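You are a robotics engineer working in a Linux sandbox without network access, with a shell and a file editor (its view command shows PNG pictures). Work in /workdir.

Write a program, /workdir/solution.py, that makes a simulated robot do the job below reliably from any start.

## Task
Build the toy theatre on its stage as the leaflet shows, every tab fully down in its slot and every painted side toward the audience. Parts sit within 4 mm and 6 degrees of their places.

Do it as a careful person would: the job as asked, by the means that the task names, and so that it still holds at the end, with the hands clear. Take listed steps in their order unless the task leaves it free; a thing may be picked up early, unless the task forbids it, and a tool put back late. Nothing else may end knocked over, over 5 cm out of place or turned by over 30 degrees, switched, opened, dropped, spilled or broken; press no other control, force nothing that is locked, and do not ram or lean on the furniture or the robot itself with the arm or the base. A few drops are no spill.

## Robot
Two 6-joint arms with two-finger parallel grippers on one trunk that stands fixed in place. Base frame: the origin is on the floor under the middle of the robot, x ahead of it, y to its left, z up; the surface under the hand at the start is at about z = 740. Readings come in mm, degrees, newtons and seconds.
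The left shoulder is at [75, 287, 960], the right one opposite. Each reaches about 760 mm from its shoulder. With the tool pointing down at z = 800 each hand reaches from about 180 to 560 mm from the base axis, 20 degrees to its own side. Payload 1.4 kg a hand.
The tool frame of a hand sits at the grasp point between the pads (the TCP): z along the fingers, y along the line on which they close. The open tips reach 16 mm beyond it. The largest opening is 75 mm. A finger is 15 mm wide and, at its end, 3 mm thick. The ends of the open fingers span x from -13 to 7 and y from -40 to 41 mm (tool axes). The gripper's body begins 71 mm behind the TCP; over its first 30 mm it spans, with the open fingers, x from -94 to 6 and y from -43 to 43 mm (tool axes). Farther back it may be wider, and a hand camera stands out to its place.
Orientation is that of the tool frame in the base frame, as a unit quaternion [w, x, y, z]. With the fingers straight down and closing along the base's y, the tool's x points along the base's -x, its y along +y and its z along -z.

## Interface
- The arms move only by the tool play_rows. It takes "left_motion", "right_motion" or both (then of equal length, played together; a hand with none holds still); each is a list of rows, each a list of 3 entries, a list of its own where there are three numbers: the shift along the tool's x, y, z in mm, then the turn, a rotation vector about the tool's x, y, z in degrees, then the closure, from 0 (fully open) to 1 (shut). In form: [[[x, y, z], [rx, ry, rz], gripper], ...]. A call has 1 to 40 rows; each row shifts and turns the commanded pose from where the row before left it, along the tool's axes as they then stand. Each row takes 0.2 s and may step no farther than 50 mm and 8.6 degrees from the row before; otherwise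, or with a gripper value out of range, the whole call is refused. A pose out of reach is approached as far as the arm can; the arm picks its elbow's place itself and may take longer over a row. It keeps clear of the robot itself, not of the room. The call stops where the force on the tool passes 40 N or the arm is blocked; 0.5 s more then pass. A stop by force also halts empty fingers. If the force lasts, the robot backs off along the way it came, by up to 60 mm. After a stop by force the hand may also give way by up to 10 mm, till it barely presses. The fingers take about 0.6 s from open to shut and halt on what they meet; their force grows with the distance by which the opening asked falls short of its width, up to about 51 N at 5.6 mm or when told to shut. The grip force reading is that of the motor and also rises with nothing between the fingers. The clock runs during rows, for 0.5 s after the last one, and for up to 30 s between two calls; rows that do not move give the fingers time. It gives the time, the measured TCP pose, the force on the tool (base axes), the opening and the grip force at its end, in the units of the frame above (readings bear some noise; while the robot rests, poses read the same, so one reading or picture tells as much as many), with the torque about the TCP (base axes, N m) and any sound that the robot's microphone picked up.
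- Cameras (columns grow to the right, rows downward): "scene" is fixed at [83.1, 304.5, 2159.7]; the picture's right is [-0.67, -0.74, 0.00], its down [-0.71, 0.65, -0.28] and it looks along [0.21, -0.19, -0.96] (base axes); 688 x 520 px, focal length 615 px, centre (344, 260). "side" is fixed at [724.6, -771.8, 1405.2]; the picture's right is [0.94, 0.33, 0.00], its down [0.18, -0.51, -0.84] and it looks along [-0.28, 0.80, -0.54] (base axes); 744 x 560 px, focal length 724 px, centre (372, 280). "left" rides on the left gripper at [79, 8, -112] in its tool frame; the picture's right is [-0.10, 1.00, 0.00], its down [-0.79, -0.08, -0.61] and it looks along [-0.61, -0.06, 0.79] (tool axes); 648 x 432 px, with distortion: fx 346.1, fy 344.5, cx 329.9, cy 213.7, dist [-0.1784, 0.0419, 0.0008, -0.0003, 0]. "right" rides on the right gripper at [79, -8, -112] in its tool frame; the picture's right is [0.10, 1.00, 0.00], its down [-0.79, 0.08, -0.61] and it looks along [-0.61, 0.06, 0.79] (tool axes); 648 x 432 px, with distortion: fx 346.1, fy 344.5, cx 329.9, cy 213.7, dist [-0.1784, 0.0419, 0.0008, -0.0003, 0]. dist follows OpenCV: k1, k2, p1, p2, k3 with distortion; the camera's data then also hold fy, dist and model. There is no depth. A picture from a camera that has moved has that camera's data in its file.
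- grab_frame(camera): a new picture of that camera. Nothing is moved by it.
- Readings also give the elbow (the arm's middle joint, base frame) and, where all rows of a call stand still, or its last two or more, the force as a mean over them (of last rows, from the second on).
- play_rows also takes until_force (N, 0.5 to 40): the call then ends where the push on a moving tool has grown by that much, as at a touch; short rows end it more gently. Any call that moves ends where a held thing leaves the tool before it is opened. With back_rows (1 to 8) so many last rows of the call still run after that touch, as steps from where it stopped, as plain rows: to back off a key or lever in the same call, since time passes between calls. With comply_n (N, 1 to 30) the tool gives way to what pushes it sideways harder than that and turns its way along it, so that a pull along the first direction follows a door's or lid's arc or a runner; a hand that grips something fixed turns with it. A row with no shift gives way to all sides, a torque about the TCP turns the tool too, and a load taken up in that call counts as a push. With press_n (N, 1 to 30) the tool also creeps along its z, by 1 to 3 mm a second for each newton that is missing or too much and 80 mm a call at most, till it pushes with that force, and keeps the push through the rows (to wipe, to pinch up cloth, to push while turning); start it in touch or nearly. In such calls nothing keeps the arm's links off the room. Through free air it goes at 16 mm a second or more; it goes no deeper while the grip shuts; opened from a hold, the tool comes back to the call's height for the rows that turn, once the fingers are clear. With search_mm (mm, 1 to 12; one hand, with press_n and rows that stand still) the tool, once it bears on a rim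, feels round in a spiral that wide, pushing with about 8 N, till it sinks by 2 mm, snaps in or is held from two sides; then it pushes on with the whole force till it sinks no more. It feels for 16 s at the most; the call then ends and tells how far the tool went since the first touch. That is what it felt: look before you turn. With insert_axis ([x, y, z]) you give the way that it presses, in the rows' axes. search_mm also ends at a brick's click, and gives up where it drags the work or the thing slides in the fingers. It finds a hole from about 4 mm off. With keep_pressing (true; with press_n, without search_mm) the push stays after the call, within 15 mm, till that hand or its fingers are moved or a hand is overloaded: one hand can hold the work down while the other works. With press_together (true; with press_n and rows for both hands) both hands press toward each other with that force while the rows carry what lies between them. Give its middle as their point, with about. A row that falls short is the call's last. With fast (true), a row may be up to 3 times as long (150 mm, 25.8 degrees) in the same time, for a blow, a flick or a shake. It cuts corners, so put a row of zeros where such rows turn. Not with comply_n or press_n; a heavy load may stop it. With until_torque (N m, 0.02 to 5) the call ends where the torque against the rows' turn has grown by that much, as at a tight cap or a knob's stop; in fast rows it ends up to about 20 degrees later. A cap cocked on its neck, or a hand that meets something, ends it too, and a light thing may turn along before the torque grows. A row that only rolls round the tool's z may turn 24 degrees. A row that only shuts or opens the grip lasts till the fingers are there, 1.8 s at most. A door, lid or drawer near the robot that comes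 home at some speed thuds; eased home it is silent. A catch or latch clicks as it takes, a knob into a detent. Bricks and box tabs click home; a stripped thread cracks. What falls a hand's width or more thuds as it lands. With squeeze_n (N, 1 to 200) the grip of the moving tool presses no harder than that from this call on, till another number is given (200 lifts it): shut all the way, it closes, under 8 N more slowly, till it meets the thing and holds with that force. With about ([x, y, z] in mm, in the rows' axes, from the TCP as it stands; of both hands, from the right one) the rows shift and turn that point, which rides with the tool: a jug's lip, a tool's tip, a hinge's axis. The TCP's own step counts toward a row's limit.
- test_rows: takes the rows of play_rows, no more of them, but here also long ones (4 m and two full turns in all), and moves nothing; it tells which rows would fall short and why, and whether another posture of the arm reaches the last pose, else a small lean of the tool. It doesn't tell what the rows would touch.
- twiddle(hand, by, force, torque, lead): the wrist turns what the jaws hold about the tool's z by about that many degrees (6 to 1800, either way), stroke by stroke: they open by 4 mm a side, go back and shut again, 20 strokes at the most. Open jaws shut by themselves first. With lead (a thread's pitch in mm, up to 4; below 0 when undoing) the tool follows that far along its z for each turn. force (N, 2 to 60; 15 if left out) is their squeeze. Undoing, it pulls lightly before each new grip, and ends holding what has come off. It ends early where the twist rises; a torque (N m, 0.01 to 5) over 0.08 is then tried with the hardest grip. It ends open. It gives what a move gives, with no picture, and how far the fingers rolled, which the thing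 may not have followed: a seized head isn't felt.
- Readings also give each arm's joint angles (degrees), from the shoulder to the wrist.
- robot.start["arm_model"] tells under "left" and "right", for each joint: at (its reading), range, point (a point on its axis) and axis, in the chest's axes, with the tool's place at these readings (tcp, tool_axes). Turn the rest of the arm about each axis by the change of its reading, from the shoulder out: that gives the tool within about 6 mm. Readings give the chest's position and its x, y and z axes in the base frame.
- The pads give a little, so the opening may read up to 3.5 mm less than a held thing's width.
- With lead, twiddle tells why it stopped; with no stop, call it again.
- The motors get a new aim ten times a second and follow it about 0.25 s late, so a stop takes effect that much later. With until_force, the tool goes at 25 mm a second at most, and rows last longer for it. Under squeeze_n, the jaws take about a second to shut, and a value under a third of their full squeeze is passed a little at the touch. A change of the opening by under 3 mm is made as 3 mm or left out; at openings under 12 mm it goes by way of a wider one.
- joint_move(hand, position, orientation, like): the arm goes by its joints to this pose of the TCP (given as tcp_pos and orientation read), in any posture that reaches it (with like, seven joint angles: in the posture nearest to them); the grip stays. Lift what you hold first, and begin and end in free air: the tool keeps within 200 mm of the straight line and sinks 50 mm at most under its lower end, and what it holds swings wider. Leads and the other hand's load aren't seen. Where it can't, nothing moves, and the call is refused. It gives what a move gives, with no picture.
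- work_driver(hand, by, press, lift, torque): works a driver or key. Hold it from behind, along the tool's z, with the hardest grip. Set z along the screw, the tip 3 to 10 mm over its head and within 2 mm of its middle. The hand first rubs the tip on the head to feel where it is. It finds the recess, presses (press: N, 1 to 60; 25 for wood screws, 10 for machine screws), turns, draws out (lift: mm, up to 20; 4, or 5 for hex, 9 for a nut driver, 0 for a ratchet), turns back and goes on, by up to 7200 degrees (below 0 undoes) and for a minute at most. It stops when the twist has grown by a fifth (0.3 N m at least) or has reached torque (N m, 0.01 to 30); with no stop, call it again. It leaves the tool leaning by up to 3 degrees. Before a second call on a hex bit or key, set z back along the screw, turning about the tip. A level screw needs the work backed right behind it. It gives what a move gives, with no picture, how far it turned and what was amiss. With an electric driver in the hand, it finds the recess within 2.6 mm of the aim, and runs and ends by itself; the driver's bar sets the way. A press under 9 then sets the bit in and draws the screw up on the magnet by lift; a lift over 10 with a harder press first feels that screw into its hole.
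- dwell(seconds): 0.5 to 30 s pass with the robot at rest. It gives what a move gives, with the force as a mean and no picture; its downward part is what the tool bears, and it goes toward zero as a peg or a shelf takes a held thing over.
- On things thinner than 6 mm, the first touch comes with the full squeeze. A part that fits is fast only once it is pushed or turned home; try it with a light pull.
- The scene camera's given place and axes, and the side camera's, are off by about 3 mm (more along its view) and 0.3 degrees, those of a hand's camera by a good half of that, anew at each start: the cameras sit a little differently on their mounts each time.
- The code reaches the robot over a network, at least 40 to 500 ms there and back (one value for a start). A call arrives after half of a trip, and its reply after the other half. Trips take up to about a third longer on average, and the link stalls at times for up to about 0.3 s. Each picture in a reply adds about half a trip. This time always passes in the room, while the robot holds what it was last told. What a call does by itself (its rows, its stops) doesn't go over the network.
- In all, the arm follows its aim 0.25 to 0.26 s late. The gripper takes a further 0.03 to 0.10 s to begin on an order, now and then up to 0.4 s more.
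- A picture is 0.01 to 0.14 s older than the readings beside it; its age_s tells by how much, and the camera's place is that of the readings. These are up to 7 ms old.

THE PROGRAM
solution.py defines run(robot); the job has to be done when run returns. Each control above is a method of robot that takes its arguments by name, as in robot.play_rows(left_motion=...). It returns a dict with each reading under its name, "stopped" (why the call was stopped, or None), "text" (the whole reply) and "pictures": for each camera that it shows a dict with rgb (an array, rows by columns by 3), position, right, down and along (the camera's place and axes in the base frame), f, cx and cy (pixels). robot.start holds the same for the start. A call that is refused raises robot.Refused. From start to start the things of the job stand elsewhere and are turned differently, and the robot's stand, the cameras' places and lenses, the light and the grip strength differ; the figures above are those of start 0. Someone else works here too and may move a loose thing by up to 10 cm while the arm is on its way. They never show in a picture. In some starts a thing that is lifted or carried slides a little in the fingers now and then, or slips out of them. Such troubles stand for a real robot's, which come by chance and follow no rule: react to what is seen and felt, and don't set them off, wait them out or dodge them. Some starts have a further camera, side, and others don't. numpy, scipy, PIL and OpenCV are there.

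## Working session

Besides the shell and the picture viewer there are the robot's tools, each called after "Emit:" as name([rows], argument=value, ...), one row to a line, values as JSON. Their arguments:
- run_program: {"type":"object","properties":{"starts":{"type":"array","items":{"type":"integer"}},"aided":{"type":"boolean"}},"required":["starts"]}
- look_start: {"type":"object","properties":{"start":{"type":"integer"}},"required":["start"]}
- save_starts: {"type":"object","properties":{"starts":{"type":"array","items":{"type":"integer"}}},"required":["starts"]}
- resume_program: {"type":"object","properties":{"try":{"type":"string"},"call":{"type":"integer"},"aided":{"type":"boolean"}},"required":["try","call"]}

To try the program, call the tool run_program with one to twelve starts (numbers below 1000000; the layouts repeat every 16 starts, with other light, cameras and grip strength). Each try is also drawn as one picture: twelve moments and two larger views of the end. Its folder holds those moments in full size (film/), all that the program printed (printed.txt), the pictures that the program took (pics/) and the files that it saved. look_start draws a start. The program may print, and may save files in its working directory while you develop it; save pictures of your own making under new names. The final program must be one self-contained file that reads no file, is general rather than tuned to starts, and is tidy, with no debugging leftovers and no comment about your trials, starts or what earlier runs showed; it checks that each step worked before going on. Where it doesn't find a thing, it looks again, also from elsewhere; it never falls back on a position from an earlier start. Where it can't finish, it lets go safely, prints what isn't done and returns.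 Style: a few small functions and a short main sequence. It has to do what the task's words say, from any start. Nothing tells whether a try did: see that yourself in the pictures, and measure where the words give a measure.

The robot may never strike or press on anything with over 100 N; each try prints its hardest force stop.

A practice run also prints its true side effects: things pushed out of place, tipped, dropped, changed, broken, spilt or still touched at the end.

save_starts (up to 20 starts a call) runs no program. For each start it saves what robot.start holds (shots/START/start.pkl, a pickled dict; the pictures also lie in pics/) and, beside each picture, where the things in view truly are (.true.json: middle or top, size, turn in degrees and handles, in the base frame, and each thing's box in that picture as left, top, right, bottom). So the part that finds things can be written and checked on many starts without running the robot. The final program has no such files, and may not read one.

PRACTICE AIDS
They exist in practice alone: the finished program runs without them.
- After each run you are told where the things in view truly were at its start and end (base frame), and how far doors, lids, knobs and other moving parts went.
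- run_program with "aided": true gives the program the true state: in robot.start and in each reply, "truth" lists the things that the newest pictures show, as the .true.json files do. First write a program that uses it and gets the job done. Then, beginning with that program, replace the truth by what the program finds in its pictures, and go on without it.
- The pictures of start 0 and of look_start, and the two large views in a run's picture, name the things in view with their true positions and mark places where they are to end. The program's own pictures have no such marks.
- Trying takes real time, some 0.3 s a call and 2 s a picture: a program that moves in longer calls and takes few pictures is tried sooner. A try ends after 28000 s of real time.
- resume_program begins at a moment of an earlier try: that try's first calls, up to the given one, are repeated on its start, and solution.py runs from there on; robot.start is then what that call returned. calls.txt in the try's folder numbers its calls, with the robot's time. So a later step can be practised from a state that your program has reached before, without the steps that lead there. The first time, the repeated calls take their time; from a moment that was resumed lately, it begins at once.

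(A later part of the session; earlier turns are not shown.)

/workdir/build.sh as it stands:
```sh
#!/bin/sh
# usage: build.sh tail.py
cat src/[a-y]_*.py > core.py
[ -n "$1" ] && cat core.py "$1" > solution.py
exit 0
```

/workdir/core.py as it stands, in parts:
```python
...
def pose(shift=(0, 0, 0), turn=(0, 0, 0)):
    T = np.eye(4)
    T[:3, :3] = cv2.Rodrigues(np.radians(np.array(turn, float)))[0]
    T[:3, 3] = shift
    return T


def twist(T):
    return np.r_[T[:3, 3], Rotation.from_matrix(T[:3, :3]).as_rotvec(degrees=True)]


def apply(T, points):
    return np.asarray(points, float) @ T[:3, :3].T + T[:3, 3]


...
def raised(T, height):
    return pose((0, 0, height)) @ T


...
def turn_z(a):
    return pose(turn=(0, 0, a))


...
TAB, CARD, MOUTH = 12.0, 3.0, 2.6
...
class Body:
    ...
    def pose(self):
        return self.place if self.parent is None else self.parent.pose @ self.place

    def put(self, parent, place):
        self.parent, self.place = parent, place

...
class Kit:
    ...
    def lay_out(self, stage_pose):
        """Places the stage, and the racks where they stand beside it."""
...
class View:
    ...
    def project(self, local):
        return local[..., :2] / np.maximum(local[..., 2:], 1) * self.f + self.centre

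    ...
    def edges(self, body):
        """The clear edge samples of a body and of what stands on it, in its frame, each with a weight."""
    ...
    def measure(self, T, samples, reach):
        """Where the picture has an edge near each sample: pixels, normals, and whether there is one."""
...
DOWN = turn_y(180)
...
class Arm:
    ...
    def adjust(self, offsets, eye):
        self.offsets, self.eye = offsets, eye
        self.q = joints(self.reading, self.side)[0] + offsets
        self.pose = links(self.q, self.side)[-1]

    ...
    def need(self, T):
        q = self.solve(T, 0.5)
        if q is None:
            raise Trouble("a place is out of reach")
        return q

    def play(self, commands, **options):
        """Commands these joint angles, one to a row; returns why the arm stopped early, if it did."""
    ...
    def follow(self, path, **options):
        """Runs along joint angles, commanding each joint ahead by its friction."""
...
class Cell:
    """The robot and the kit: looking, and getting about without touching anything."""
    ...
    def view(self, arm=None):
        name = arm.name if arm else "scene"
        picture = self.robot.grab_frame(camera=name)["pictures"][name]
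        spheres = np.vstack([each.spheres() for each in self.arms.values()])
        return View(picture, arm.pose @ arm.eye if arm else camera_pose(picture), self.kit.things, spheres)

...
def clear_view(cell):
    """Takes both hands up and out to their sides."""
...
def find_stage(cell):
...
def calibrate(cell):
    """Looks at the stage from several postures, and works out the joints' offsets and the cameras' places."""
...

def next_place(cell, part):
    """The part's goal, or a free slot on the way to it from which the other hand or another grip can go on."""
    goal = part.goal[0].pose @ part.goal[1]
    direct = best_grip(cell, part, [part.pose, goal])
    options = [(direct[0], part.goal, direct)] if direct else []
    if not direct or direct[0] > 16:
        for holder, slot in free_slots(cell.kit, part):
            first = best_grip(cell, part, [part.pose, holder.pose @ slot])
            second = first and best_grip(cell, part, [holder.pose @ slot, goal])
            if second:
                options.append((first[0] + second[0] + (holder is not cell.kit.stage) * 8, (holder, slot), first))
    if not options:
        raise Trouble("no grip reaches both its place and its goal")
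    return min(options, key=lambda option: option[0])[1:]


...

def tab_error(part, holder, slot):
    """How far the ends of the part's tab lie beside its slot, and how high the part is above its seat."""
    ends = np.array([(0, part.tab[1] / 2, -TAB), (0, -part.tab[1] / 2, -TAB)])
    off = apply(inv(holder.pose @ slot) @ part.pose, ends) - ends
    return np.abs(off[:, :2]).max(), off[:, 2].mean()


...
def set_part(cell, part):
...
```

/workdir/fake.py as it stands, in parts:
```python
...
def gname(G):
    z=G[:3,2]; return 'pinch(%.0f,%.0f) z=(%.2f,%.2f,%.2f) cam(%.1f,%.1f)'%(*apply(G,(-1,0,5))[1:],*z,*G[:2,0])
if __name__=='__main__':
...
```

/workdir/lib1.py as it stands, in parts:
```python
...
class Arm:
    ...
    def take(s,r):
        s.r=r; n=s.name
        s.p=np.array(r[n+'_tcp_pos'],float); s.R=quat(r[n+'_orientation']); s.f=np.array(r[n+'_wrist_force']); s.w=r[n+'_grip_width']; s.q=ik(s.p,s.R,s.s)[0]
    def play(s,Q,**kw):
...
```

```bash
cd /workdir && cat > dbgtail.py <<'E'

# ================= DEBUG
import pickle, time, traceback, base64
np.set_printoptions(precision=1,suppress=True,linewidth=200)
class Counter:
    def __init__(s,r,n0=0): s._r=r; s.n=n0; s.start=r.start; s.Refused=r.Refused; s.t=0; s.pics=0; s.last=None
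    def __getattr__(s,k):
        f=getattr(s._r,k)
        def g(**kw):
            r=f(**kw); s.n+=1; s.t=r.get('time',s.t); s.pics+=k=='grab_frame'; s.last=r
            if r.get('stopped'): print('   !stopped',k,r['stopped'][:90])
            for key in r:
                if 'out of reach' in key or 'sound' in key or 'heard' in key: print('   !',key[:80],str(r[key])[:80])
            return r
        return g
def _overlay(view,bodies,scale=1.0,gain=1.3):
    im=cv2.resize(np.clip(view.image*gain,0,255).astype('u1'),None,fx=scale,fy=scale,interpolation=cv2.INTER_CUBIC)[...,::-1].copy()
    for b in bodies:
        s=view.edges(b)
        if not len(s): continue
        T=inv(view.pose)@b.pose; m,n,ok=view.measure(T,s,2); p=view.project(apply(T,s[:,:3])); e=np.abs(((p-m)*n).sum(1))
        for (u,v),o,ee in zip(p,ok,e):
            cv2.circle(im,(int(((u+.5)*scale-.5)*16),int(((v+.5)*scale-.5)*16)),10,(0,255,0) if o and ee<.8 else (0,0,255) if o else (255,0,255),-1,cv2.LINE_AA,4)
    return im
D={'cell':None,'k':0,'pic':0}
def state(cell):
    kit=cell.kit; idx=lambda p: None if p is None else ('arm',p.side) if isinstance(p,Arm) else ('thing',kit.things.index(p))
    return dict(call=cell.robot.n,things=[(idx(t.parent),t.place,getattr(t,'first',None)) for t in kit.things],
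        arms={s:{k:getattr(a,k) for k in ('offsets','trim','way','eye','command','asked','reading','opening')} for s,a in cell.arms.items()})
def restore(cell,st):
    kit=cell.kit; kit.lay_out(st['things'][0][2])
    for t,(par,place,first) in zip(kit.things,st['things']):
        t.put(None if par is None else cell.arms[par[1]] if par[0]=='arm' else kit.things[par[1]],place)
    for s,a in cell.arms.items():
        for k,v in st['arms'][s].items(): setattr(a,k,v)
        a.adjust(a.offsets,a.eye)
def save(tag):
    cell=D['cell']; pickle.dump(state(cell),open('st_%03d_%s.pkl'%(cell.robot.n,tag.replace(' ','_')),'wb'))
def wrap(name,after=None,before=None,cls=None):
    f=getattr(cls,name) if cls else globals()[name]
    def g(*a,**k):
        if before: before(*a)
        r=f(*a,**k)
        if after: after(r,*a)
        return r
    setattr(cls,name,g) if cls else globals().__setitem__(name,g)
_view=Cell.view
def view_(self,arm=None):
    D['cell']=self; v=_view(self,arm); D['pic']+=1; v.n=D['pic']
    pickle.dump((state(self),arm.name if arm else 'scene',v.pose),open('view_%03d.pkl'%v.n,'wb')); return v
Cell.view=view_
_fp=find_part
def find_part(views,part,spread):
    p0=part.place; D['k']+=1
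    try:
        fit=_fp(views,part,spread); print('     fit#%d v%d %s n%d %.2f d%s mv%s'%(D['k'],views[-1].n,part.name[:8],fit.count,fit.share,np.round(fit.doubt[:3],2).tolist(),twist(inv(p0)@part.place))); return fit
    finally:
        ims=[_overlay(v,[part,D['cell'].kit.stage]) for v in views]; H=max(i.shape[0] for i in ims)
        cv2.imwrite('w%03d.jpg'%D['k'],np.hstack([np.pad(i,((0,H-i.shape[0]),(0,0),(0,0))) for i in ims]),[1,88])
_loc=Cell.locate
def loc_(self,view,thing):
    p0=thing.place
    try: fit=_loc(self,view,thing)
    except Trouble: cv2.imwrite('fail%03d.jpg'%view.n,_overlay(view,[thing])); raise
    if VERB>1: print('       loc v%d %s n%d %.2f d%s at%s'%(view.n,thing.name,fit.count,fit.share,np.round(fit.doubt[:3],2).tolist(),twist(inv(thing.first)@thing.place)))
    return fit
Cell.locate=loc_
VERB=2
def gname(G): return 'pinch(%.0f,%.0f) z=(%.2f,%.2f,%.2f)'%(*apply(G,(-1,0,5))[1:],*G[:3,2])
wrap('next_place',after=lambda r,cell,part: print('== %s t%.0f c%d p%d %s -> %s%s cost %.1f %s open %s'%(part.name,cell.robot.t,cell.robot.n,cell.robot.pics,r[1][1].name,r[0][0].name,r[0][1][:2,3],r[1][0],gname(r[1][2]),[s.opening for s in r[1][3]])),before=lambda cell,part: save(part.name))
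wrap('tab_error',after=lambda r,part,holder,slot: VERB>1 and print('       tab %.2f h %.1f'%r,twist(inv(holder.pose@slot)@part.pose@pose((0,0,-TAB))),'F',np.round(D['cell'].robot.last.get(part.parent.name+'_wrist_force',0),0)))
wrap('release',after=lambda r,*a: print('   released',r))
wrap('grip',cls=Arm,after=lambda r,a,o: VERB>1 and print('       grip',o,a.opening))
E
cat > tail1.py <<'E'
def run(robot):
    cell=Cell(Counter(robot)); D['cell']=cell
    try:
        clear_view(cell); find_stage(cell); print(twist(cell.kit.stage.place))
        cell.kit.beam.place=cell.kit.stage.place@pose((-140,0,0))
        x,m=calibrate(cell); print('cal',x,'\n',m[28:].reshape(-1,6).std(0),len(m[28:])//6,twist(cell.kit.stage.place))
        for n in ["bridge","gondola","wave","harlequin"]: set_part(cell,cell.kit.parts[n])
    except Exception: traceback.print_exc(file=__import__('sys').stdout)
E
cat dbgtail.py tail1.py > tail.py; ./build.sh tail.py; python3 -c "import solution"
```

```text
(no output)
```

Emit:
run_program(starts=[13])

```text
start 13: the program ran to its end; ended at 385 s after 159 calls; force stops 0; side effects: th waves is still touched; picture: runs/011_start13/film.png
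truly, at the start (base frame, mm): toy stage middle [431.0, 18.0, 760.0], turned -91.0 degrees; cream bridge middle [411.0, 351.0, 795.0], turned -91.0 degrees; black gondola middle [354.0, 249.0, 781.0], turned -91.0 degrees; teal wave strip middle [300.0, 344.0, 771.0], turned -91.0 degrees; red harlequin figure middle [346.0, -291.0, 791.0], turned -91.0 degrees; pink lady figure middle [345.0, -347.0, 791.0], turned -91.0 degrees; white clown figure middle [348.0, -179.0, 794.0], turned -91.0 degrees; black doctor figure middle [347.0, -235.0, 792.0], turned -91.0 degrees; orange house middle [464.0, 230.0, 822.0], turned -91.0 degrees; pink house middle [465.0, 320.0, 822.0], turned -91.0 degrees; blue backdrop middle [522.0, 299.0, 829.0], turned -91.0 degrees; left red curtain middle [512.0, -195.0, 822.0], turned -91.0 degrees; right red curtain middle [511.0, -275.0, 822.0], turned -91.0 degrees; gold mask crest middle [291.0, -262.0, 784.0], turned -91.0 degrees; striped column middle [456.0, -309.0, 829.0], turned -91.0 degrees; striped column middle [455.0, -356.0, 829.0], turned -91.0 degrees
truly, at the end (base frame, mm): toy stage middle [431.0, 18.0, 760.0], turned -91.0 degrees; cream bridge middle [489.0, 17.0, 800.0], turned -91.0 degrees; black gondola middle [461.0, 17.0, 786.0], turned -91.0 degrees; teal wave strip middle [433.0, 21.0, 788.0], turned -90.0 degrees; red harlequin figure middle [346.0, -291.0, 791.0], turned -91.0 degrees; pink lady figure middle [345.0, -347.0, 791.0], turned -91.0 degrees; white clown figure middle [348.0, -179.0, 794.0], turned -91.0 degrees; black doctor figure middle [347.0, -235.0, 792.0], turned -91.0 degrees; orange house middle [464.0, 230.0, 822.0], turned -91.0 degrees; pink house middle [465.0, 320.0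, 822.0], turned -91.0 degrees; blue backdrop middle [522.0, 299.0, 829.0], turned -91.0 degrees; left red curtain middle [512.0, -195.0, 822.0], turned -91.0 degrees; right red curtain middle [511.0, -275.0, 822.0], turned -91.0 degrees; gold mask crest middle [291.0, -262.0, 784.0], turned -91.0 degrees; striped column middle [456.0, -309.0, 829.0], turned -91.0 degrees; striped column middle [455.0, -356.0, 829.0], turned -91.0 degrees
 fit#16 v48 wave n74 0.82 d[0.28, 0.27, 0.27] mv[-0.1 -0.1 -0.   0.2  0.5 -0. ]
       tab 1.36 h 15.4 [1.2 0.9 3.4 0.1 0.3 0.3] F 0
       tab 0.49 h 14.9 [ 0.4  0.5  2.9 -0.3  0.1  0.2] F [-0.  1.  2.]
       loc v49 stage n243 0.98 d[0.05, 0.15, 0.06] at[-0.7 -1.1  1.8 -0.1 -0.2 -0.1]
       loc v50 stage n313 0.87 d[0.26, 0.2, 0.22] at[ 3.2  0.8  2.2  0.4 -0.1 -0.2]
     fit#17 v50 wave n72 0.84 d[0.32, 0.32, 0.29] mv[-0.5 -0.3  0.2  0.   1.1 -0.2]
       tab 0.33 h 15.2 [-0.3  0.3  3.2 -0.   1.2  0. ] F 0
       loc v51 stage n240 0.97 d[0.05, 0.16, 0.06] at[-0.5 -1.1  1.7 -0.1 -0.1 -0.1]
       loc v52 stage n323 0.88 d[0.25, 0.2, 0.22] at[ 3.1  0.9  2.3  0.4 -0.1 -0.2]
     fit#18 v52 wave n47 0.71 d[0.46, 0.35, 0.4] mv[-0.1  0.1  0.1 -0.2  0.2 -0.1]
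       tab 0.95 h 9.3 [-0.9  0.2 -2.7 -0.2  1.3 -0.1] F 0
       tab 0.69 h 12.9 [-0.6  0.6  0.9  0.1  0.3  0.1] F [ 2. -1.  1.]
       loc v53 stage n237 0.96 d[0.05, 0.14, 0.06] at[-0.4 -1.5  2.2 -0.1 -0.1 -0.2]
       loc v54 stage n325 0.89 d[0.24, 0.16, 0.2] at[ 3.2  1.   2.5  0.4 -0.1 -0.2]
     fit#19 v54 wave n64 0.81 d[0.36, 0.3, 0.33] mv[ 0.3  0.1  0.4  0.6 -0.3  0.1]
       tab 1.26 h 12.8 [-0.5  1.3  0.8  0.6 -0.1  0.3] F 0
       tab 0.58 h 16.2 [-0.5 -0.6  4.2  0.   0.  -0.1] F [0. 0. 3.]
       loc v55 stage n249 0.98 d[0.05, 0.14, 0.06] at[-0.5 -0.9  2.   0.  -0.1 -0.1]
       loc v56 stage n323 0.87 d[0.23, 0.13, 0.19] at[ 3.3  1.1  2.6  0.4 -0.2 -0.2]
     fit#20 v56 wave n68 0.77 d[0.23, 0.3, 0.23] mv[-1.  -0.6  0.1 -0.7  1.3 -0.6]
       tab 2.04 h 16.6 [-1.6 -1.9  4.6 -0.8  1.3 -0.7] F 0
       tab 0.86 h 14.1 [-0.2  0.9  2.1  0.1  0.1  0. ] F [ 4. -4.  1.]
       loc v57 stage n220 0.92 d[0.05, 0.15, 0.06] at[-0.3 -1.1  2.8  0.  -0.3 -0.1]
       loc v58 stage n325 0.87 d[0.23, 0.13, 0.19] at[ 3.4  1.1  2.7  0.4 -0.2 -0.2]
     fit#21 v58 wave n53 0.80 d[0.24, 0.33, 0.3] mv[-0.1  0.9  0.3 -0.2  0.2 -0.2]
       tab 1.98 h 13.6 [-0.7  2.   1.6 -0.   0.6 -0.2] F 0
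Traceback (most recent call last):
  File "solution.py", line 1087, in run
    for n in ["bridge","gondola","wave","harlequin"]: set_part(cell,cell.kit.parts[n])
                                                      ~~~~~~~~^^^^^^^^^^^^^^^^^^^^^^^^
  File "solution.py", line 1002, in set_part
    insert(cell, arm, part, holder, slot)
    ~~~~~~^^^^^^^^^^^^^^^^^^^^^^^^^^^^^^^
  File "solution.py", line 982, in insert
    raise Trouble("its tab does not go into the slot")
<run_path>.Trouble: its tab does not go into the slot
```

```bash
cd /workdir && head -75 runs/011_start13/printed.txt | cut -c1-170; ls runs/011_start13 | head -30
```

```text
[428.3  19.9 771.    0.    0.   -0.9]
cal [ 5.1  9.  -1.9  1.7 -2.1 -0.3  0.8  0.9 -0.3  1.8 -0.8  2.4  1.   0.2 -0.1 -0.   1.9 -0.5  0.8 -3.3  1.   0.4  1.6  0.5 -1.2 -0.  -0.  -0. ] 
 [0.6 1.  0.5 0.6 0.8 0.6] 11 [433.6  28.8 769.1   0.    0.    0.8]
== bridge t136 c39 p13 left -> stage[58.  0.] cost 7.5 pinch(0,50) z=(-0.00,-0.50,-0.87) open [29.0, 29.0]
       loc v14 rack n61 0.63 d[0.15, 0.85, 0.25] at[-1.5  4.7  1.6  0.2  0.7 -0.7]
       grip 0 2.5
       loc v15 stage n365 0.99 d[0.04, 0.17, 0.08] at[ 0.5 -0.7  1.  -0.1 -0.2  0.1]
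       loc v16 stage n309 0.87 d[0.18, 0.18, 0.1] at[ 1.   0.3  1.   0.3  0.  -0.2]
     fit#1 v16 bridge n99 0.87 d[0.08, 0.26, 0.15] mv[ 0.5 -4.3 -1.9  0.7 -0.1 -0.2]
       tab 1.98 h 14.4 [-1.9 -0.9  2.4 -0.3  0.  -0.2] F [0. 0. 2.]
       tab 2.35 h 12.2 [-2.3  1.8  0.2  0.4  0.3  0.1] F [-8.  3.  1.]
       tab 3.32 h 13.2 [-3.3  1.3  1.2  0.5  0.7 -0. ] F [-4.  2.  1.]
       tab 0.51 h 15.9 [-0.1  0.5  3.9  0.  -0.   0.1] F [1. 0. 1.]
       loc v17 stage n348 1.00 d[0.04, 0.19, 0.08] at[-0.6 -1.9  0.9 -0.1 -0.2 -0.1]
       loc v18 stage n300 0.86 d[0.18, 0.17, 0.1] at[ 1.4  0.6  1.9  0.4 -0.1 -0.2]
     fit#2 v18 bridge n94 0.89 d[0.11, 0.22, 0.13] mv[-0.1 -0.8 -0.  -0.5  0.1  0.1]
       tab 1.04 h 15.9 [ 0.9  1.   3.9 -0.4  0.1  0.3] F 0
       tab 1.16 h 12.8 [-0.3  1.2  0.8  0.3  0.2 -0.2] F [-0.  1.  1.]
       tab 0.15 h 14.8 [ 0.1 -0.1  2.8 -0.1 -0.1 -0.1] F [3. 0. 3.]
       loc v19 stage n367 1.00 d[0.04, 0.18, 0.07] at[-0.4 -1.7  1.1 -0.1 -0.2 -0.2]
       loc v20 stage n279 0.89 d[0.18, 0.17, 0.1] at[ 1.7  1.   2.3  0.5 -0.1 -0.2]
     fit#3 v20 bridge n100 0.83 d[0.08, 0.21, 0.14] mv[ 0.   0.4 -0.4  0.6 -0.1 -0.1]
       tab 0.22 h 14.2 [-0.   0.2  2.2  0.5 -0.2 -0.1] F 0
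       loc v21 stage n360 0.99 d[0.04, 0.21, 0.07] at[-0.4 -1.9  1.  -0.1 -0.2 -0.1]
       loc v22 stage n276 0.89 d[0.18, 0.17, 0.1] at[ 1.8  1.   2.4  0.5 -0.1 -0.2]
     fit#4 v22 bridge n78 0.86 d[0.12, 0.21, 0.18] mv[ 0.  -0.4  0.6 -0.5  0.1  0.1]
       tab 0.25 h 7.4 [ 0.1 -0.2 -4.6 -0.  -0.1 -0. ] F 0
       grip 29.0 29.5
       loc v23 stage n335 0.99 d[0.05, 0.24, 0.12] at[ 0.5 -2.   2.  -0.1 -0.3 -0.1]
       loc v24 stage n205 0.67 d[0.3, 0.24, 0.17] at[ 2.6  0.1  2.6  0.9 -0.2  0.8]
     fit#5 v24 bridge n73 0.76 d[0.12, 0.25, 0.15] mv[0.2 0.1 0.3 0.2 0.9 0. ]
   released [0.2 0.1 0.3 0.2 0.9 0. ]
== gondola t200 c70 p24 left -> stage[30.  0.] cost 9.1 pinch(2,28) z=(-0.00,-0.50,-0.87) open [29.0, 15.0]
       loc v25 rack n103 0.97 d[0.15, 0.18, 0.25] at[-2.9  1.7 -0.1  0.3  0.1  0.2]
       grip 0 2.2
       loc v26 stage n363 0.98 d[0.03, 0.2, 0.06] at[-0.2 -1.4  1.4 -0.1 -0.2  0. ]
       loc v27 stage n331 0.91 d[0.18, 0.14, 0.1] at[ 0.2  0.3  1.1  0.2  0.  -0.2]
     fit#6 v27 gondola n59 0.78 d[0.12, 0.31, 0.22] mv[ 0.3 -2.4 -0.5  0.2  0.2 -0.1]
       tab 1.16 h 16.9 [-0.4 -1.2  4.9 -0.4 -0.3 -0. ] F [0. 0. 2.]
       tab 0.68 h 14.2 [-0.4  0.7  2.2  0.3  0.4  0.2] F [-1. -0.  2.]
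       tab 1.09 h 14.0 [-1.   0.5  2.   0.2  0.2 -0.1] F [1. 1. 1.]
       tab 0.54 h 13.6 [ 0.1  0.5  1.6  0.2  0.1 -0. ] F [-5.  3.  1.]
       loc v28 stage n346 0.98 d[0.04, 0.19, 0.05] at[-0.8 -1.6  1.2 -0.1 -0.1 -0. ]
       loc v29 stage n314 0.92 d[0.18, 0.14, 0.1] at[ 0.7  0.8  1.9  0.3 -0.1 -0.2]
     fit#7 v29 gondola n66 0.84 d[0.17, 0.26, 0.15] mv[ 0.2  0.3  0.   0.  -0.2  0.1]
       tab 1.04 h 13.9 [ 0.9  1.   1.9  0.2 -0.3  0.2] F 0
       tab 1.15 h 16.7 [ 1.1 -0.7  4.7 -0.  -0.2 -0. ] F [1. 1. 2.]
       tab 0.44 h 14.8 [ 0.4  0.1  2.8 -0.1 -0.1  0. ] F [-1.  0.  2.]
       loc v30 stage n338 0.94 d[0.03, 0.18, 0.05] at[-0.8 -1.3  1.1 -0.2 -0.2 -0.1]
       loc v31 stage n323 0.94 d[0.18, 0.13, 0.1] at[ 1.   1.   2.2  0.3 -0.1 -0.2]
     fit#8 v31 gondola n66 0.78 d[0.13, 0.26, 0.14] mv[-0.2 -0.   0.2 -0.3  0.1 -0.2]
       tab 0.26 h 15.1 [ 0.2 -0.2  3.1 -0.3  0.2 -0.1] F 0
       loc v32 stage n335 0.95 d[0.04, 0.16, 0.04] at[-0.9 -1.5  1.1 -0.2 -0.2 -0.1]
       loc v33 stage n314 0.93 d[0.18, 0.13, 0.1] at[ 1.1  1.1  2.3  0.3 -0.1 -0.2]
     fit#9 v33 gondola n47 0.70 d[0.21, 0.32, 0.17] mv[0.1 0.1 0.2 0.2 0.1 0.1]
       tab 0.24 h 6.0 [-0.   0.2 -6.  -0.1  0.2  0. ] F 0
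       grip 15.0 15.1
       loc v34 stage n348 0.97 d[0.04, 0.2, 0.06] at[-0.1 -1.9  1.9 -0.1 -0.3 -0.1]
       loc v35 stage n320 0.93 d[0.18, 0.14, 0.1] at[ 1.2  1.2  2.7  0.4 -0.2 -0.2]
     fit#10 v35 gondola n85 0.78 d[0.14, 0.27, 0.17] mv[0.1 0.2 0.1 0.3 0.3 0.1]
   released [0.1 0.2 0.1 0.3 0.3 0.1]
== wave t279 c104 p35 left -> stage[2. 0.] cost 8.3 pinch(0,16) z=(-0.00,-0.00,-1.00) open [29.0, 29.0]
       loc v36 rack n131 0.93 d[0.06, 0.16, 0.1] at[-3.7  3.4 -0.7  1.   0.3  0.3]
       grip 0 2.2
       loc v37 stage n246 0.96 d[0.05, 0.18, 0.07] at[-0.1 -0.9  2.4 -0.1 -0.2 -0. ]
       loc v38 stage n330 0.87 d[0.24, 0.17, 0.2] at[ 2.3 -0.5 -0.2  0.2 -0.  -0.2]
     fit#11 v38 wave n77 0.78 d[0.17, 0.27, 0.21] mv[ 0.3 -2.1 -4.  -0.  -0.1 -0.2]
       tab 1.68 h 16.4 [-0.3 -1.7  4.4 -0.2 -0.1 -0.2] F [ 0. -1.  2.]
       tab 0.43 h 15.5 [ 0.4  0.2  3.5  0.2 -0.3  0. ] F [-2.  3.  2.]
       loc v39 stage n238 0.97 d[0.05, 0.15, 0.07] at[ 0.2  0.1  1.9  0.1 -0.2 -0. ]
       loc v40 stage n334 0.91 d[0.25, 0.17, 0.21] at[ 2.5 -0.2  0.3  0.3 -0.1 -0.2]
     fit#12 v40 wave n83 0.81 d[0.16, 0.27, 0.2] mv[ 0.  -0.3 -0.2  0.2  0.1  0.1]
       tab 1.09 h 15.8 [ 0.2 -1.1  3.8  0.2 -0.2  0.1] F 0
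       tab 0.75 h 15.8 [-0.6 -0.7  3.8 -0.2  0.1 -0.1] F [ 0. -1.  1.]
       tab 0.75 h 15.2 [-0.2  0.8  3.2  0.1  0.1 -0.3] F [ 0. -0.  2.]
calls.txt
film
film.png
pics
printed.txt
solution.py
st_039_bridge.pkl
st_070_gondola.pkl
st_104_wave.pkl
view_001.pkl
view_002.pkl
view_003.pkl
view_004.pkl
view_005.pkl
view_006.pkl
view_007.pkl
view_008.pkl
view_009.pkl
view_010.pkl
view_011.pkl
view_012.pkl
view_013.pkl
view_014.pkl
view_015.pkl
view_016.pkl
view_017.pkl
view_018.pkl
view_019.pkl
view_020.pkl
view_021.pkl
```

```bash
cd /workdir && sed -n 76,108p runs/011_start13/printed.txt | cut -c1-170; python3 -c "
import cv2,numpy as np
a=cv2.imread('runs/011_start13/w013.jpg');b=cv2.imread('runs/011_start13/w018.jpg');cv2.imwrite('v/a.png',np.vstack([a,b]))"
```

```text
       tab 2.07 h 14.2 [-2.  -0.   2.2  0.2  0.1 -0.1] F [-5.  4.  2.]
       tab 1.08 h 13.7 [-0.5  1.1  1.7  0.   0.3  0.1] F [ 2. -2.  1.]
       loc v41 stage n244 0.96 d[0.05, 0.15, 0.07] at[ 0.8  0.7  1.9  0.  -0.1  0.1]
       loc v42 stage n305 0.88 d[0.28, 0.21, 0.24] at[ 2.8  0.4  1.2  0.3 -0.1 -0.3]
     fit#13 v42 wave n64 0.73 d[0.18, 0.26, 0.24] mv[ 0.   0.2  0.4 -0.3 -0.  -0.1]
       tab 1.10 h 14.2 [-1.1  0.7  2.2 -0.2  0.2 -0.1] F 0
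       tab 0.96 h 12.5 [-0.7  1.   0.5  0.2  0.2  0.2] F [ 5. -5.  1.]
       tab 0.42 h 15.9 [ 0.2  0.4  3.9  0.1 -0.   0.2] F [-1.  1.  2.]
       loc v43 stage n244 0.98 d[0.05, 0.15, 0.06] at[ 0.4  0.3  1.6  0.1 -0.1  0.1]
       loc v44 stage n330 0.88 d[0.27, 0.2, 0.23] at[ 2.9  0.5  1.5  0.3 -0.1 -0.2]
     fit#14 v44 wave n79 0.82 d[0.18, 0.29, 0.22] mv[-0.1 -0.1 -0.2 -0.1 -0.1 -0. ]
       tab 0.71 h 15.9 [ 0.6  0.7  3.9  0.  -0.   0.2] F 0
       loc v45 stage n240 0.98 d[0.05, 0.13, 0.06] at[ 0.3 -0.2  1.7 -0.  -0.1 -0. ]
       loc v46 stage n322 0.89 d[0.26, 0.19, 0.22] at[ 3.   0.6  1.6  0.3 -0.1 -0.2]
     fit#15 v46 wave n63 0.81 d[0.22, 0.26, 0.25] mv[ 0.1 -0.3  0.4 -0.1  0.5  0.3]
       tab 1.74 h 11.4 [ 1.4 -0.4 -0.6 -0.2  0.3  0.5] F 0
       tab 1.63 h 14.8 [-0.7  1.6  2.8  0.3  0.2 -0. ] F [-1.  1.  0.]
       tab 1.79 h 16.7 [ 1.7 -0.   4.7 -0.1 -0.3 -0.2] F [ 0. -0.  2.]
       tab 0.67 h 15.7 [ 0.5  0.1  3.7  0.  -0.2  0.2] F [1. 0. 3.]
       loc v47 stage n232 0.98 d[0.05, 0.14, 0.06] at[-0.6 -1.   2.   0.1 -0.2 -0.1]
       loc v48 stage n310 0.86 d[0.25, 0.2, 0.21] at[ 3.2  0.8  2.   0.4 -0.1 -0.2]
     fit#16 v48 wave n74 0.82 d[0.28, 0.27, 0.27] mv[-0.1 -0.1 -0.   0.2  0.5 -0. ]
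       tab 1.36 h 15.4 [1.2 0.9 3.4 0.1 0.3 0.3] F 0
       tab 0.49 h 14.9 [ 0.4  0.5  2.9 -0.3  0.1  0.2] F [-0.  1.  2.]
       loc v49 stage n243 0.98 d[0.05, 0.15, 0.06] at[-0.7 -1.1  1.8 -0.1 -0.2 -0.1]
       loc v50 stage n313 0.87 d[0.26, 0.2, 0.22] at[ 3.2  0.8  2.2  0.4 -0.1 -0.2]
     fit#17 v50 wave n72 0.84 d[0.32, 0.32, 0.29] mv[-0.5 -0.3  0.2  0.   1.1 -0.2]
       tab 0.33 h 15.2 [-0.3  0.3  3.2 -0.   1.2  0. ] F 0
       loc v51 stage n240 0.97 d[0.05, 0.16, 0.06] at[-0.5 -1.1  1.7 -0.1 -0.1 -0.1]
       loc v52 stage n323 0.88 d[0.25, 0.2, 0.22] at[ 3.1  0.9  2.3  0.4 -0.1 -0.2]
     fit#18 v52 wave n47 0.71 d[0.46, 0.35, 0.4] mv[-0.1  0.1  0.1 -0.2  0.2 -0.1]
       tab 0.95 h 9.3 [-0.9  0.2 -2.7 -0.2  1.3 -0.1] F 0
       tab 0.69 h 12.9 [-0.6  0.6  0.9  0.1  0.3  0.1] F [ 2. -1.  1.]
```

View /workdir/v/a.png

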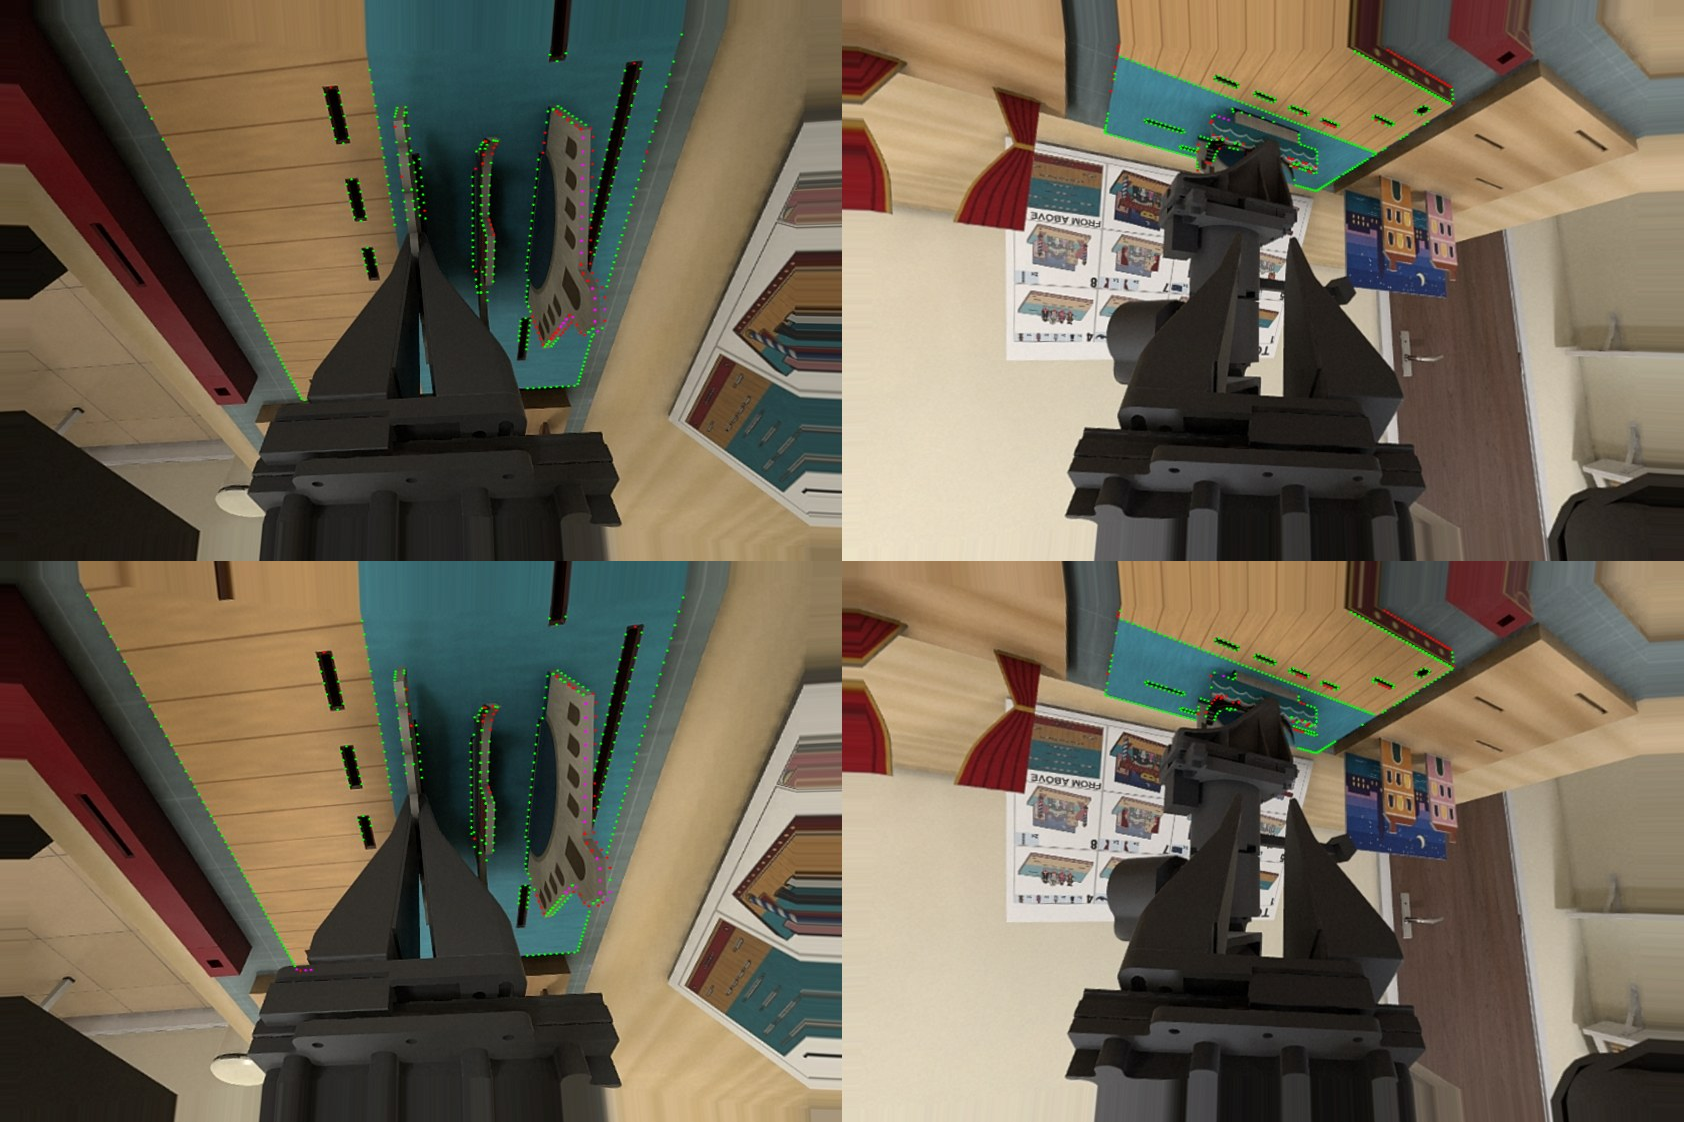

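```bash
cd /workdir && cat > tail2.py <<'E'
def run(robot):
    np.set_printoptions(precision=2,suppress=True,linewidth=200)
    cell=Cell(Counter(robot)); clear_view(cell); a=cell.arms[1]; a.asked=10; log=[]
    for T in (pose((433,18,880))@turn_z(-90)@DOWN, pose((489,18,900),(-30,0,0))@turn_z(-90)@DOWN):
        q=a.need(T); a.follow(list(np.linspace(a.q,q,20))); sg=np.sign(q-a.need(raised(T,10))+[1e-3,0,0,0,1e-3,1e-3])
        print(q,sg,q-a.need(raised(T,10)))
        a.play([q-sg*3]*3)
        for d in list(np.arange(-1.5,0.01,.3))+list(np.arange(.1,1.21,.1))+list(np.arange(1.0,-1.7,-.2)):
            a.play([q+sg*d]); print('%.1f'%d,(a.q-q)*sg); log.append((d,a.q-q,sg))
    print(cell.robot.last['left_tcp_pos'],cell.robot.last['left_orientation'],cell.robot.last['left_joint angles'])
    pickle.dump(log,open('log.pkl','wb'))
E
cat dbgtail.py tail2.py > tail.py; ./build.sh tail.py
```

```text
(no output)
```

Emit:
run_program(starts=[13])

```text
start 13: the program ran to its end; ended at 74 s after 72 calls; force stops 0; side effects: none; picture: runs/012_start13/film.png
truly, at the start (base frame, mm): toy stage middle [431.0, 18.0, 760.0], turned -91.0 degrees; cream bridge middle [411.0, 351.0, 795.0], turned -91.0 degrees; black gondola middle [354.0, 249.0, 781.0], turned -91.0 degrees; teal wave strip middle [300.0, 344.0, 771.0], turned -91.0 degrees; red harlequin figure middle [346.0, -291.0, 791.0], turned -91.0 degrees; pink lady figure middle [345.0, -347.0, 791.0], turned -91.0 degrees; white clown figure middle [348.0, -179.0, 794.0], turned -91.0 degrees; black doctor figure middle [347.0, -235.0, 792.0], turned -91.0 degrees; orange house middle [464.0, 230.0, 822.0], turned -91.0 degrees; pink house middle [465.0, 320.0, 822.0], turned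 -91.0 degrees; blue backdrop middle [522.0, 299.0, 829.0], turned -91.0 degrees; left red curtain middle [512.0, -195.0, 822.0], turned -91.0 degrees; right red curtain middle [511.0, -275.0, 822.0], turned -91.0 degrees; gold mask crest middle [291.0, -262.0, 784.0], turned -91.0 degrees; striped column middle [456.0, -309.0, 829.0], turned -91.0 degrees; striped column middle [455.0, -356.0, 829.0], turned -91.0 degrees
truly, at the end (base frame, mm): toy stage middle [431.0, 18.0, 760.0], turned -91.0 degrees; cream bridge middle [411.0, 351.0, 795.0], turned -91.0 degrees; black gondola middle [354.0, 249.0, 781.0], turned -91.0 degrees; teal wave strip middle [300.0, 344.0, 771.0], turned -91.0 degrees; red harlequin figure middle [346.0, -291.0, 791.0], turned -91.0 degrees; pink lady figure middle [345.0, -347.0, 791.0], turned -91.0 degrees; white clown figure middle [348.0, -179.0, 794.0], turned -91.0 degrees; black doctor figure middle [347.0, -235.0, 792.0], turned -91.0 degrees; orange house middle [464.0, 230.0, 822.0], turned -91.0 degrees; pink house middle [465.0, 320.0, 822.0], turned -91.0 degrees; blue backdrop middle [522.0, 299.0, 829.0], turned -91.0 degrees; left red curtain middle [512.0, -195.0, 822.0], turned -91.0 degrees; right red curtain middle [511.0, -275.0, 822.0], turned -91.0 degrees; gold mask crest middle [291.0, -262.0, 784.0], turned -91.0 degrees; striped column middle [456.0, -309.0, 829.0], turned -91.0 degrees; striped column middle [455.0, -356.0, 829.0], turned -91.0 degrees
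   0.18 -0.17]
0.5 [ 0.19 -0.78  0.2   0.08  0.18 -0.13]
0.6 [ 0.19 -0.62  0.23  0.39  0.03 -0.13]
0.7 [ 0.25 -0.98 -0.36 -0.06  0.16 -0.07]
0.8 [ 0.5  -0.97 -0.33 -0.02  0.5   0.34]
0.9 [ 0.55 -0.43  0.32  0.55  0.59  0.47]
1.0 [ 0.55 -0.27  0.52  0.59  0.58  0.47]
1.1 [ 0.66 -0.13  0.79  0.72  0.59  0.5 ]
1.2 [ 0.72 -0.24  0.39  0.44  0.58  0.56]
1.0 [ 0.72 -0.32  0.23  0.47  0.58  0.55]
0.8 [ 0.69 -0.35  0.39  0.55  0.59  0.53]
0.6 [ 0.42 -0.03  1.03  0.86  0.59  0.42]
0.4 [ 0.43 -0.07  1.03  0.67  0.48  0.43]
0.2 [0.39 0.02 1.17 0.73 0.49 0.39]
0.0 [ 0.23 -0.04 -0.43 -0.26  0.34  0.39]
-0.2 [ 0.12 -0.18 -0.71 -0.28  0.33  0.28]
-0.4 [-0.12 -0.17 -0.71 -0.76  0.02  0.2 ]
-0.6 [-0.24 -0.35 -1.07 -0.94  0.13  0.08]
-0.8 [-0.65 -0.29 -0.93 -0.91 -0.55 -0.49]
-1.0 [-0.83 -0.41 -0.69 -1.15 -0.74 -0.68]
-1.2 [-0.92 -0.1  -0.21 -0.63 -0.76 -0.76]
-1.4 [-1.14 -0.65 -0.84 -1.07 -0.96 -0.83]
-1.6 [-1.35 -1.11 -1.62 -1.76 -1.04 -1.36]
[ 28.91  48.58  54.58  61.24  64.04 -57.47] [ 1. -1.  1. -1.  1.  1.] [ 0.   -0.11  2.46 -2.36  0.    0.  ]
-1.5 [-2.06 -2.44 -1.8  -1.79 -1.89 -2.06]
-1.2 [-1.71 -2.4  -1.78 -1.8  -1.71 -2.07]
-0.9 [-1.43 -2.25 -1.48 -1.55 -1.75 -1.76]
-0.6 [-0.87 -2.05 -1.54 -1.29 -0.81 -1.02]
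-0.3 [-0.71 -2.19 -1.84 -1.56 -0.85 -0.96]
0.0 [-0.4  -1.54 -1.16 -0.94 -0.44 -0.73]
0.1 [-0.42 -1.39 -0.99 -0.74 -0.34 -0.56]
0.2 [-0.29 -1.41 -1.03 -0.73 -0.44 -0.5 ]
0.3 [-0.21 -1.27 -0.89 -0.67 -0.29 -0.33]
0.4 [-0.09 -1.27 -0.86 -0.61 -0.39 -0.28]
0.5 [ 0.04 -0.54  0.18  0.36  0.01  0.04]
0.6 [ 0.16 -0.7  -0.    0.3   0.17  0.12]
0.7 [ 0.31 -0.57  0.17  0.49  0.16  0.15]
0.8 [ 0.29 -0.74 -0.13  0.21  0.07  0.1 ]
0.9 [ 0.43 -0.63  0.05  0.34  0.11  0.25]
1.0 [ 0.43 -0.63  0.03  0.32  0.11  0.25]
1.1 [ 0.62 -0.71 -0.21  0.15  0.29  0.42]
1.2 [ 0.85 -0.21  0.52  1.07  0.72  0.82]
1.0 [ 0.81 -0.19  0.56  0.69  0.67  0.7 ]
0.8 [ 0.74 -0.23  0.43  0.57  0.65  0.62]
0.6 [ 0.74 -0.16  0.63  0.76  0.78  0.79]
0.4 [ 0.51 -0.12  0.64  0.77  0.59  0.68]
0.2 [ 0.47 -0.17  0.58  0.73  0.57  0.63]
0.0 [ 0.21 -0.11 -0.51 -0.28  0.28  0.12]
-0.2 [ 0.12 -0.19 -0.69 -0.4   0.37  0.01]
-0.4 [-0.07 -0.19 -0.66 -0.33  0.29 -0.17]
-0.6 [-0.37 -0.65 -1.37 -1.   -0.16 -0.24]
-0.8 [-0.42 -0.46 -1.01 -0.67 -0.07 -0.11]
-1.0 [-0.59 -0.49 -1.1  -0.81 -0.11 -0.29]
-1.2 [-0.89 -0.98 -1.47 -1.22 -0.71 -0.71]
-1.4 [-0.98 -1.01 -1.52 -1.29 -0.73 -0.81]
-1.6 [-1.23 -0.98 -1.54 -1.34 -0.71 -1.15]
[494.5, 25.7, 899.0] [0.182, 0.682, 0.684, -0.187] [27.7, 49.6, 0.0, 53.0, 62.6, 63.3, -58.6]
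```

```bash
cd /workdir && head -36 runs/012_start13/printed.txt
```

```text
[ 41.15  58.04  41.05  80.91  90.   -48.85] [ 1. -1.  1. -1.  1.  1.] [ 0.   -0.53  3.29 -2.76  0.    0.  ]
-1.5 [-2.04 -1.87 -1.78 -1.84 -1.99 -1.91]
-1.2 [-1.43 -1.77 -1.17 -1.26 -1.44 -1.62]
-0.9 [-1.22 -2.18 -1.9  -1.8  -1.31 -1.4 ]
-0.6 [-0.81 -1.71 -0.83 -0.8  -0.89 -1.15]
-0.3 [-0.68 -1.45 -0.54 -0.43 -0.93 -0.85]
0.0 [-0.22 -1.58 -0.92 -0.74 -0.36 -0.55]
0.1 [-0.23 -1.   -0.24 -0.19 -0.39 -0.4 ]
0.2 [-0.18 -0.63  0.56  0.24 -0.39 -0.27]
0.3 [ 0.1  -0.78  0.19  0.17  0.05 -0.22]
0.4 [ 0.15 -0.89  0.02  0.    0.18 -0.17]
0.5 [ 0.19 -0.78  0.2   0.08  0.18 -0.13]
0.6 [ 0.19 -0.62  0.23  0.39  0.03 -0.13]
0.7 [ 0.25 -0.98 -0.36 -0.06  0.16 -0.07]
0.8 [ 0.5  -0.97 -0.33 -0.02  0.5   0.34]
0.9 [ 0.55 -0.43  0.32  0.55  0.59  0.47]
1.0 [ 0.55 -0.27  0.52  0.59  0.58  0.47]
1.1 [ 0.66 -0.13  0.79  0.72  0.59  0.5 ]
1.2 [ 0.72 -0.24  0.39  0.44  0.58  0.56]
1.0 [ 0.72 -0.32  0.23  0.47  0.58  0.55]
0.8 [ 0.69 -0.35  0.39  0.55  0.59  0.53]
0.6 [ 0.42 -0.03  1.03  0.86  0.59  0.42]
0.4 [ 0.43 -0.07  1.03  0.67  0.48  0.43]
0.2 [0.39 0.02 1.17 0.73 0.49 0.39]
0.0 [ 0.23 -0.04 -0.43 -0.26  0.34  0.39]
-0.2 [ 0.12 -0.18 -0.71 -0.28  0.33  0.28]
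-0.4 [-0.12 -0.17 -0.71 -0.76  0.02  0.2 ]
-0.6 [-0.24 -0.35 -1.07 -0.94  0.13  0.08]
-0.8 [-0.65 -0.29 -0.93 -0.91 -0.55 -0.49]
-1.0 [-0.83 -0.41 -0.69 -1.15 -0.74 -0.68]
-1.2 [-0.92 -0.1  -0.21 -0.63 -0.76 -0.76]
-1.4 [-1.14 -0.65 -0.84 -1.07 -0.96 -0.83]
-1.6 [-1.35 -1.11 -1.62 -1.76 -1.04 -1.36]
[ 28.91  48.58  54.58  61.24  64.04 -57.47] [ 1. -1.  1. -1.  1.  1.] [ 0.   -0.11  2.46 -2.36  0.    0.  ]
-1.5 [-2.06 -2.44 -1.8  -1.79 -1.89 -2.06]
-1.2 [-1.71 -2.4  -1.78 -1.8  -1.71 -2.07]
```

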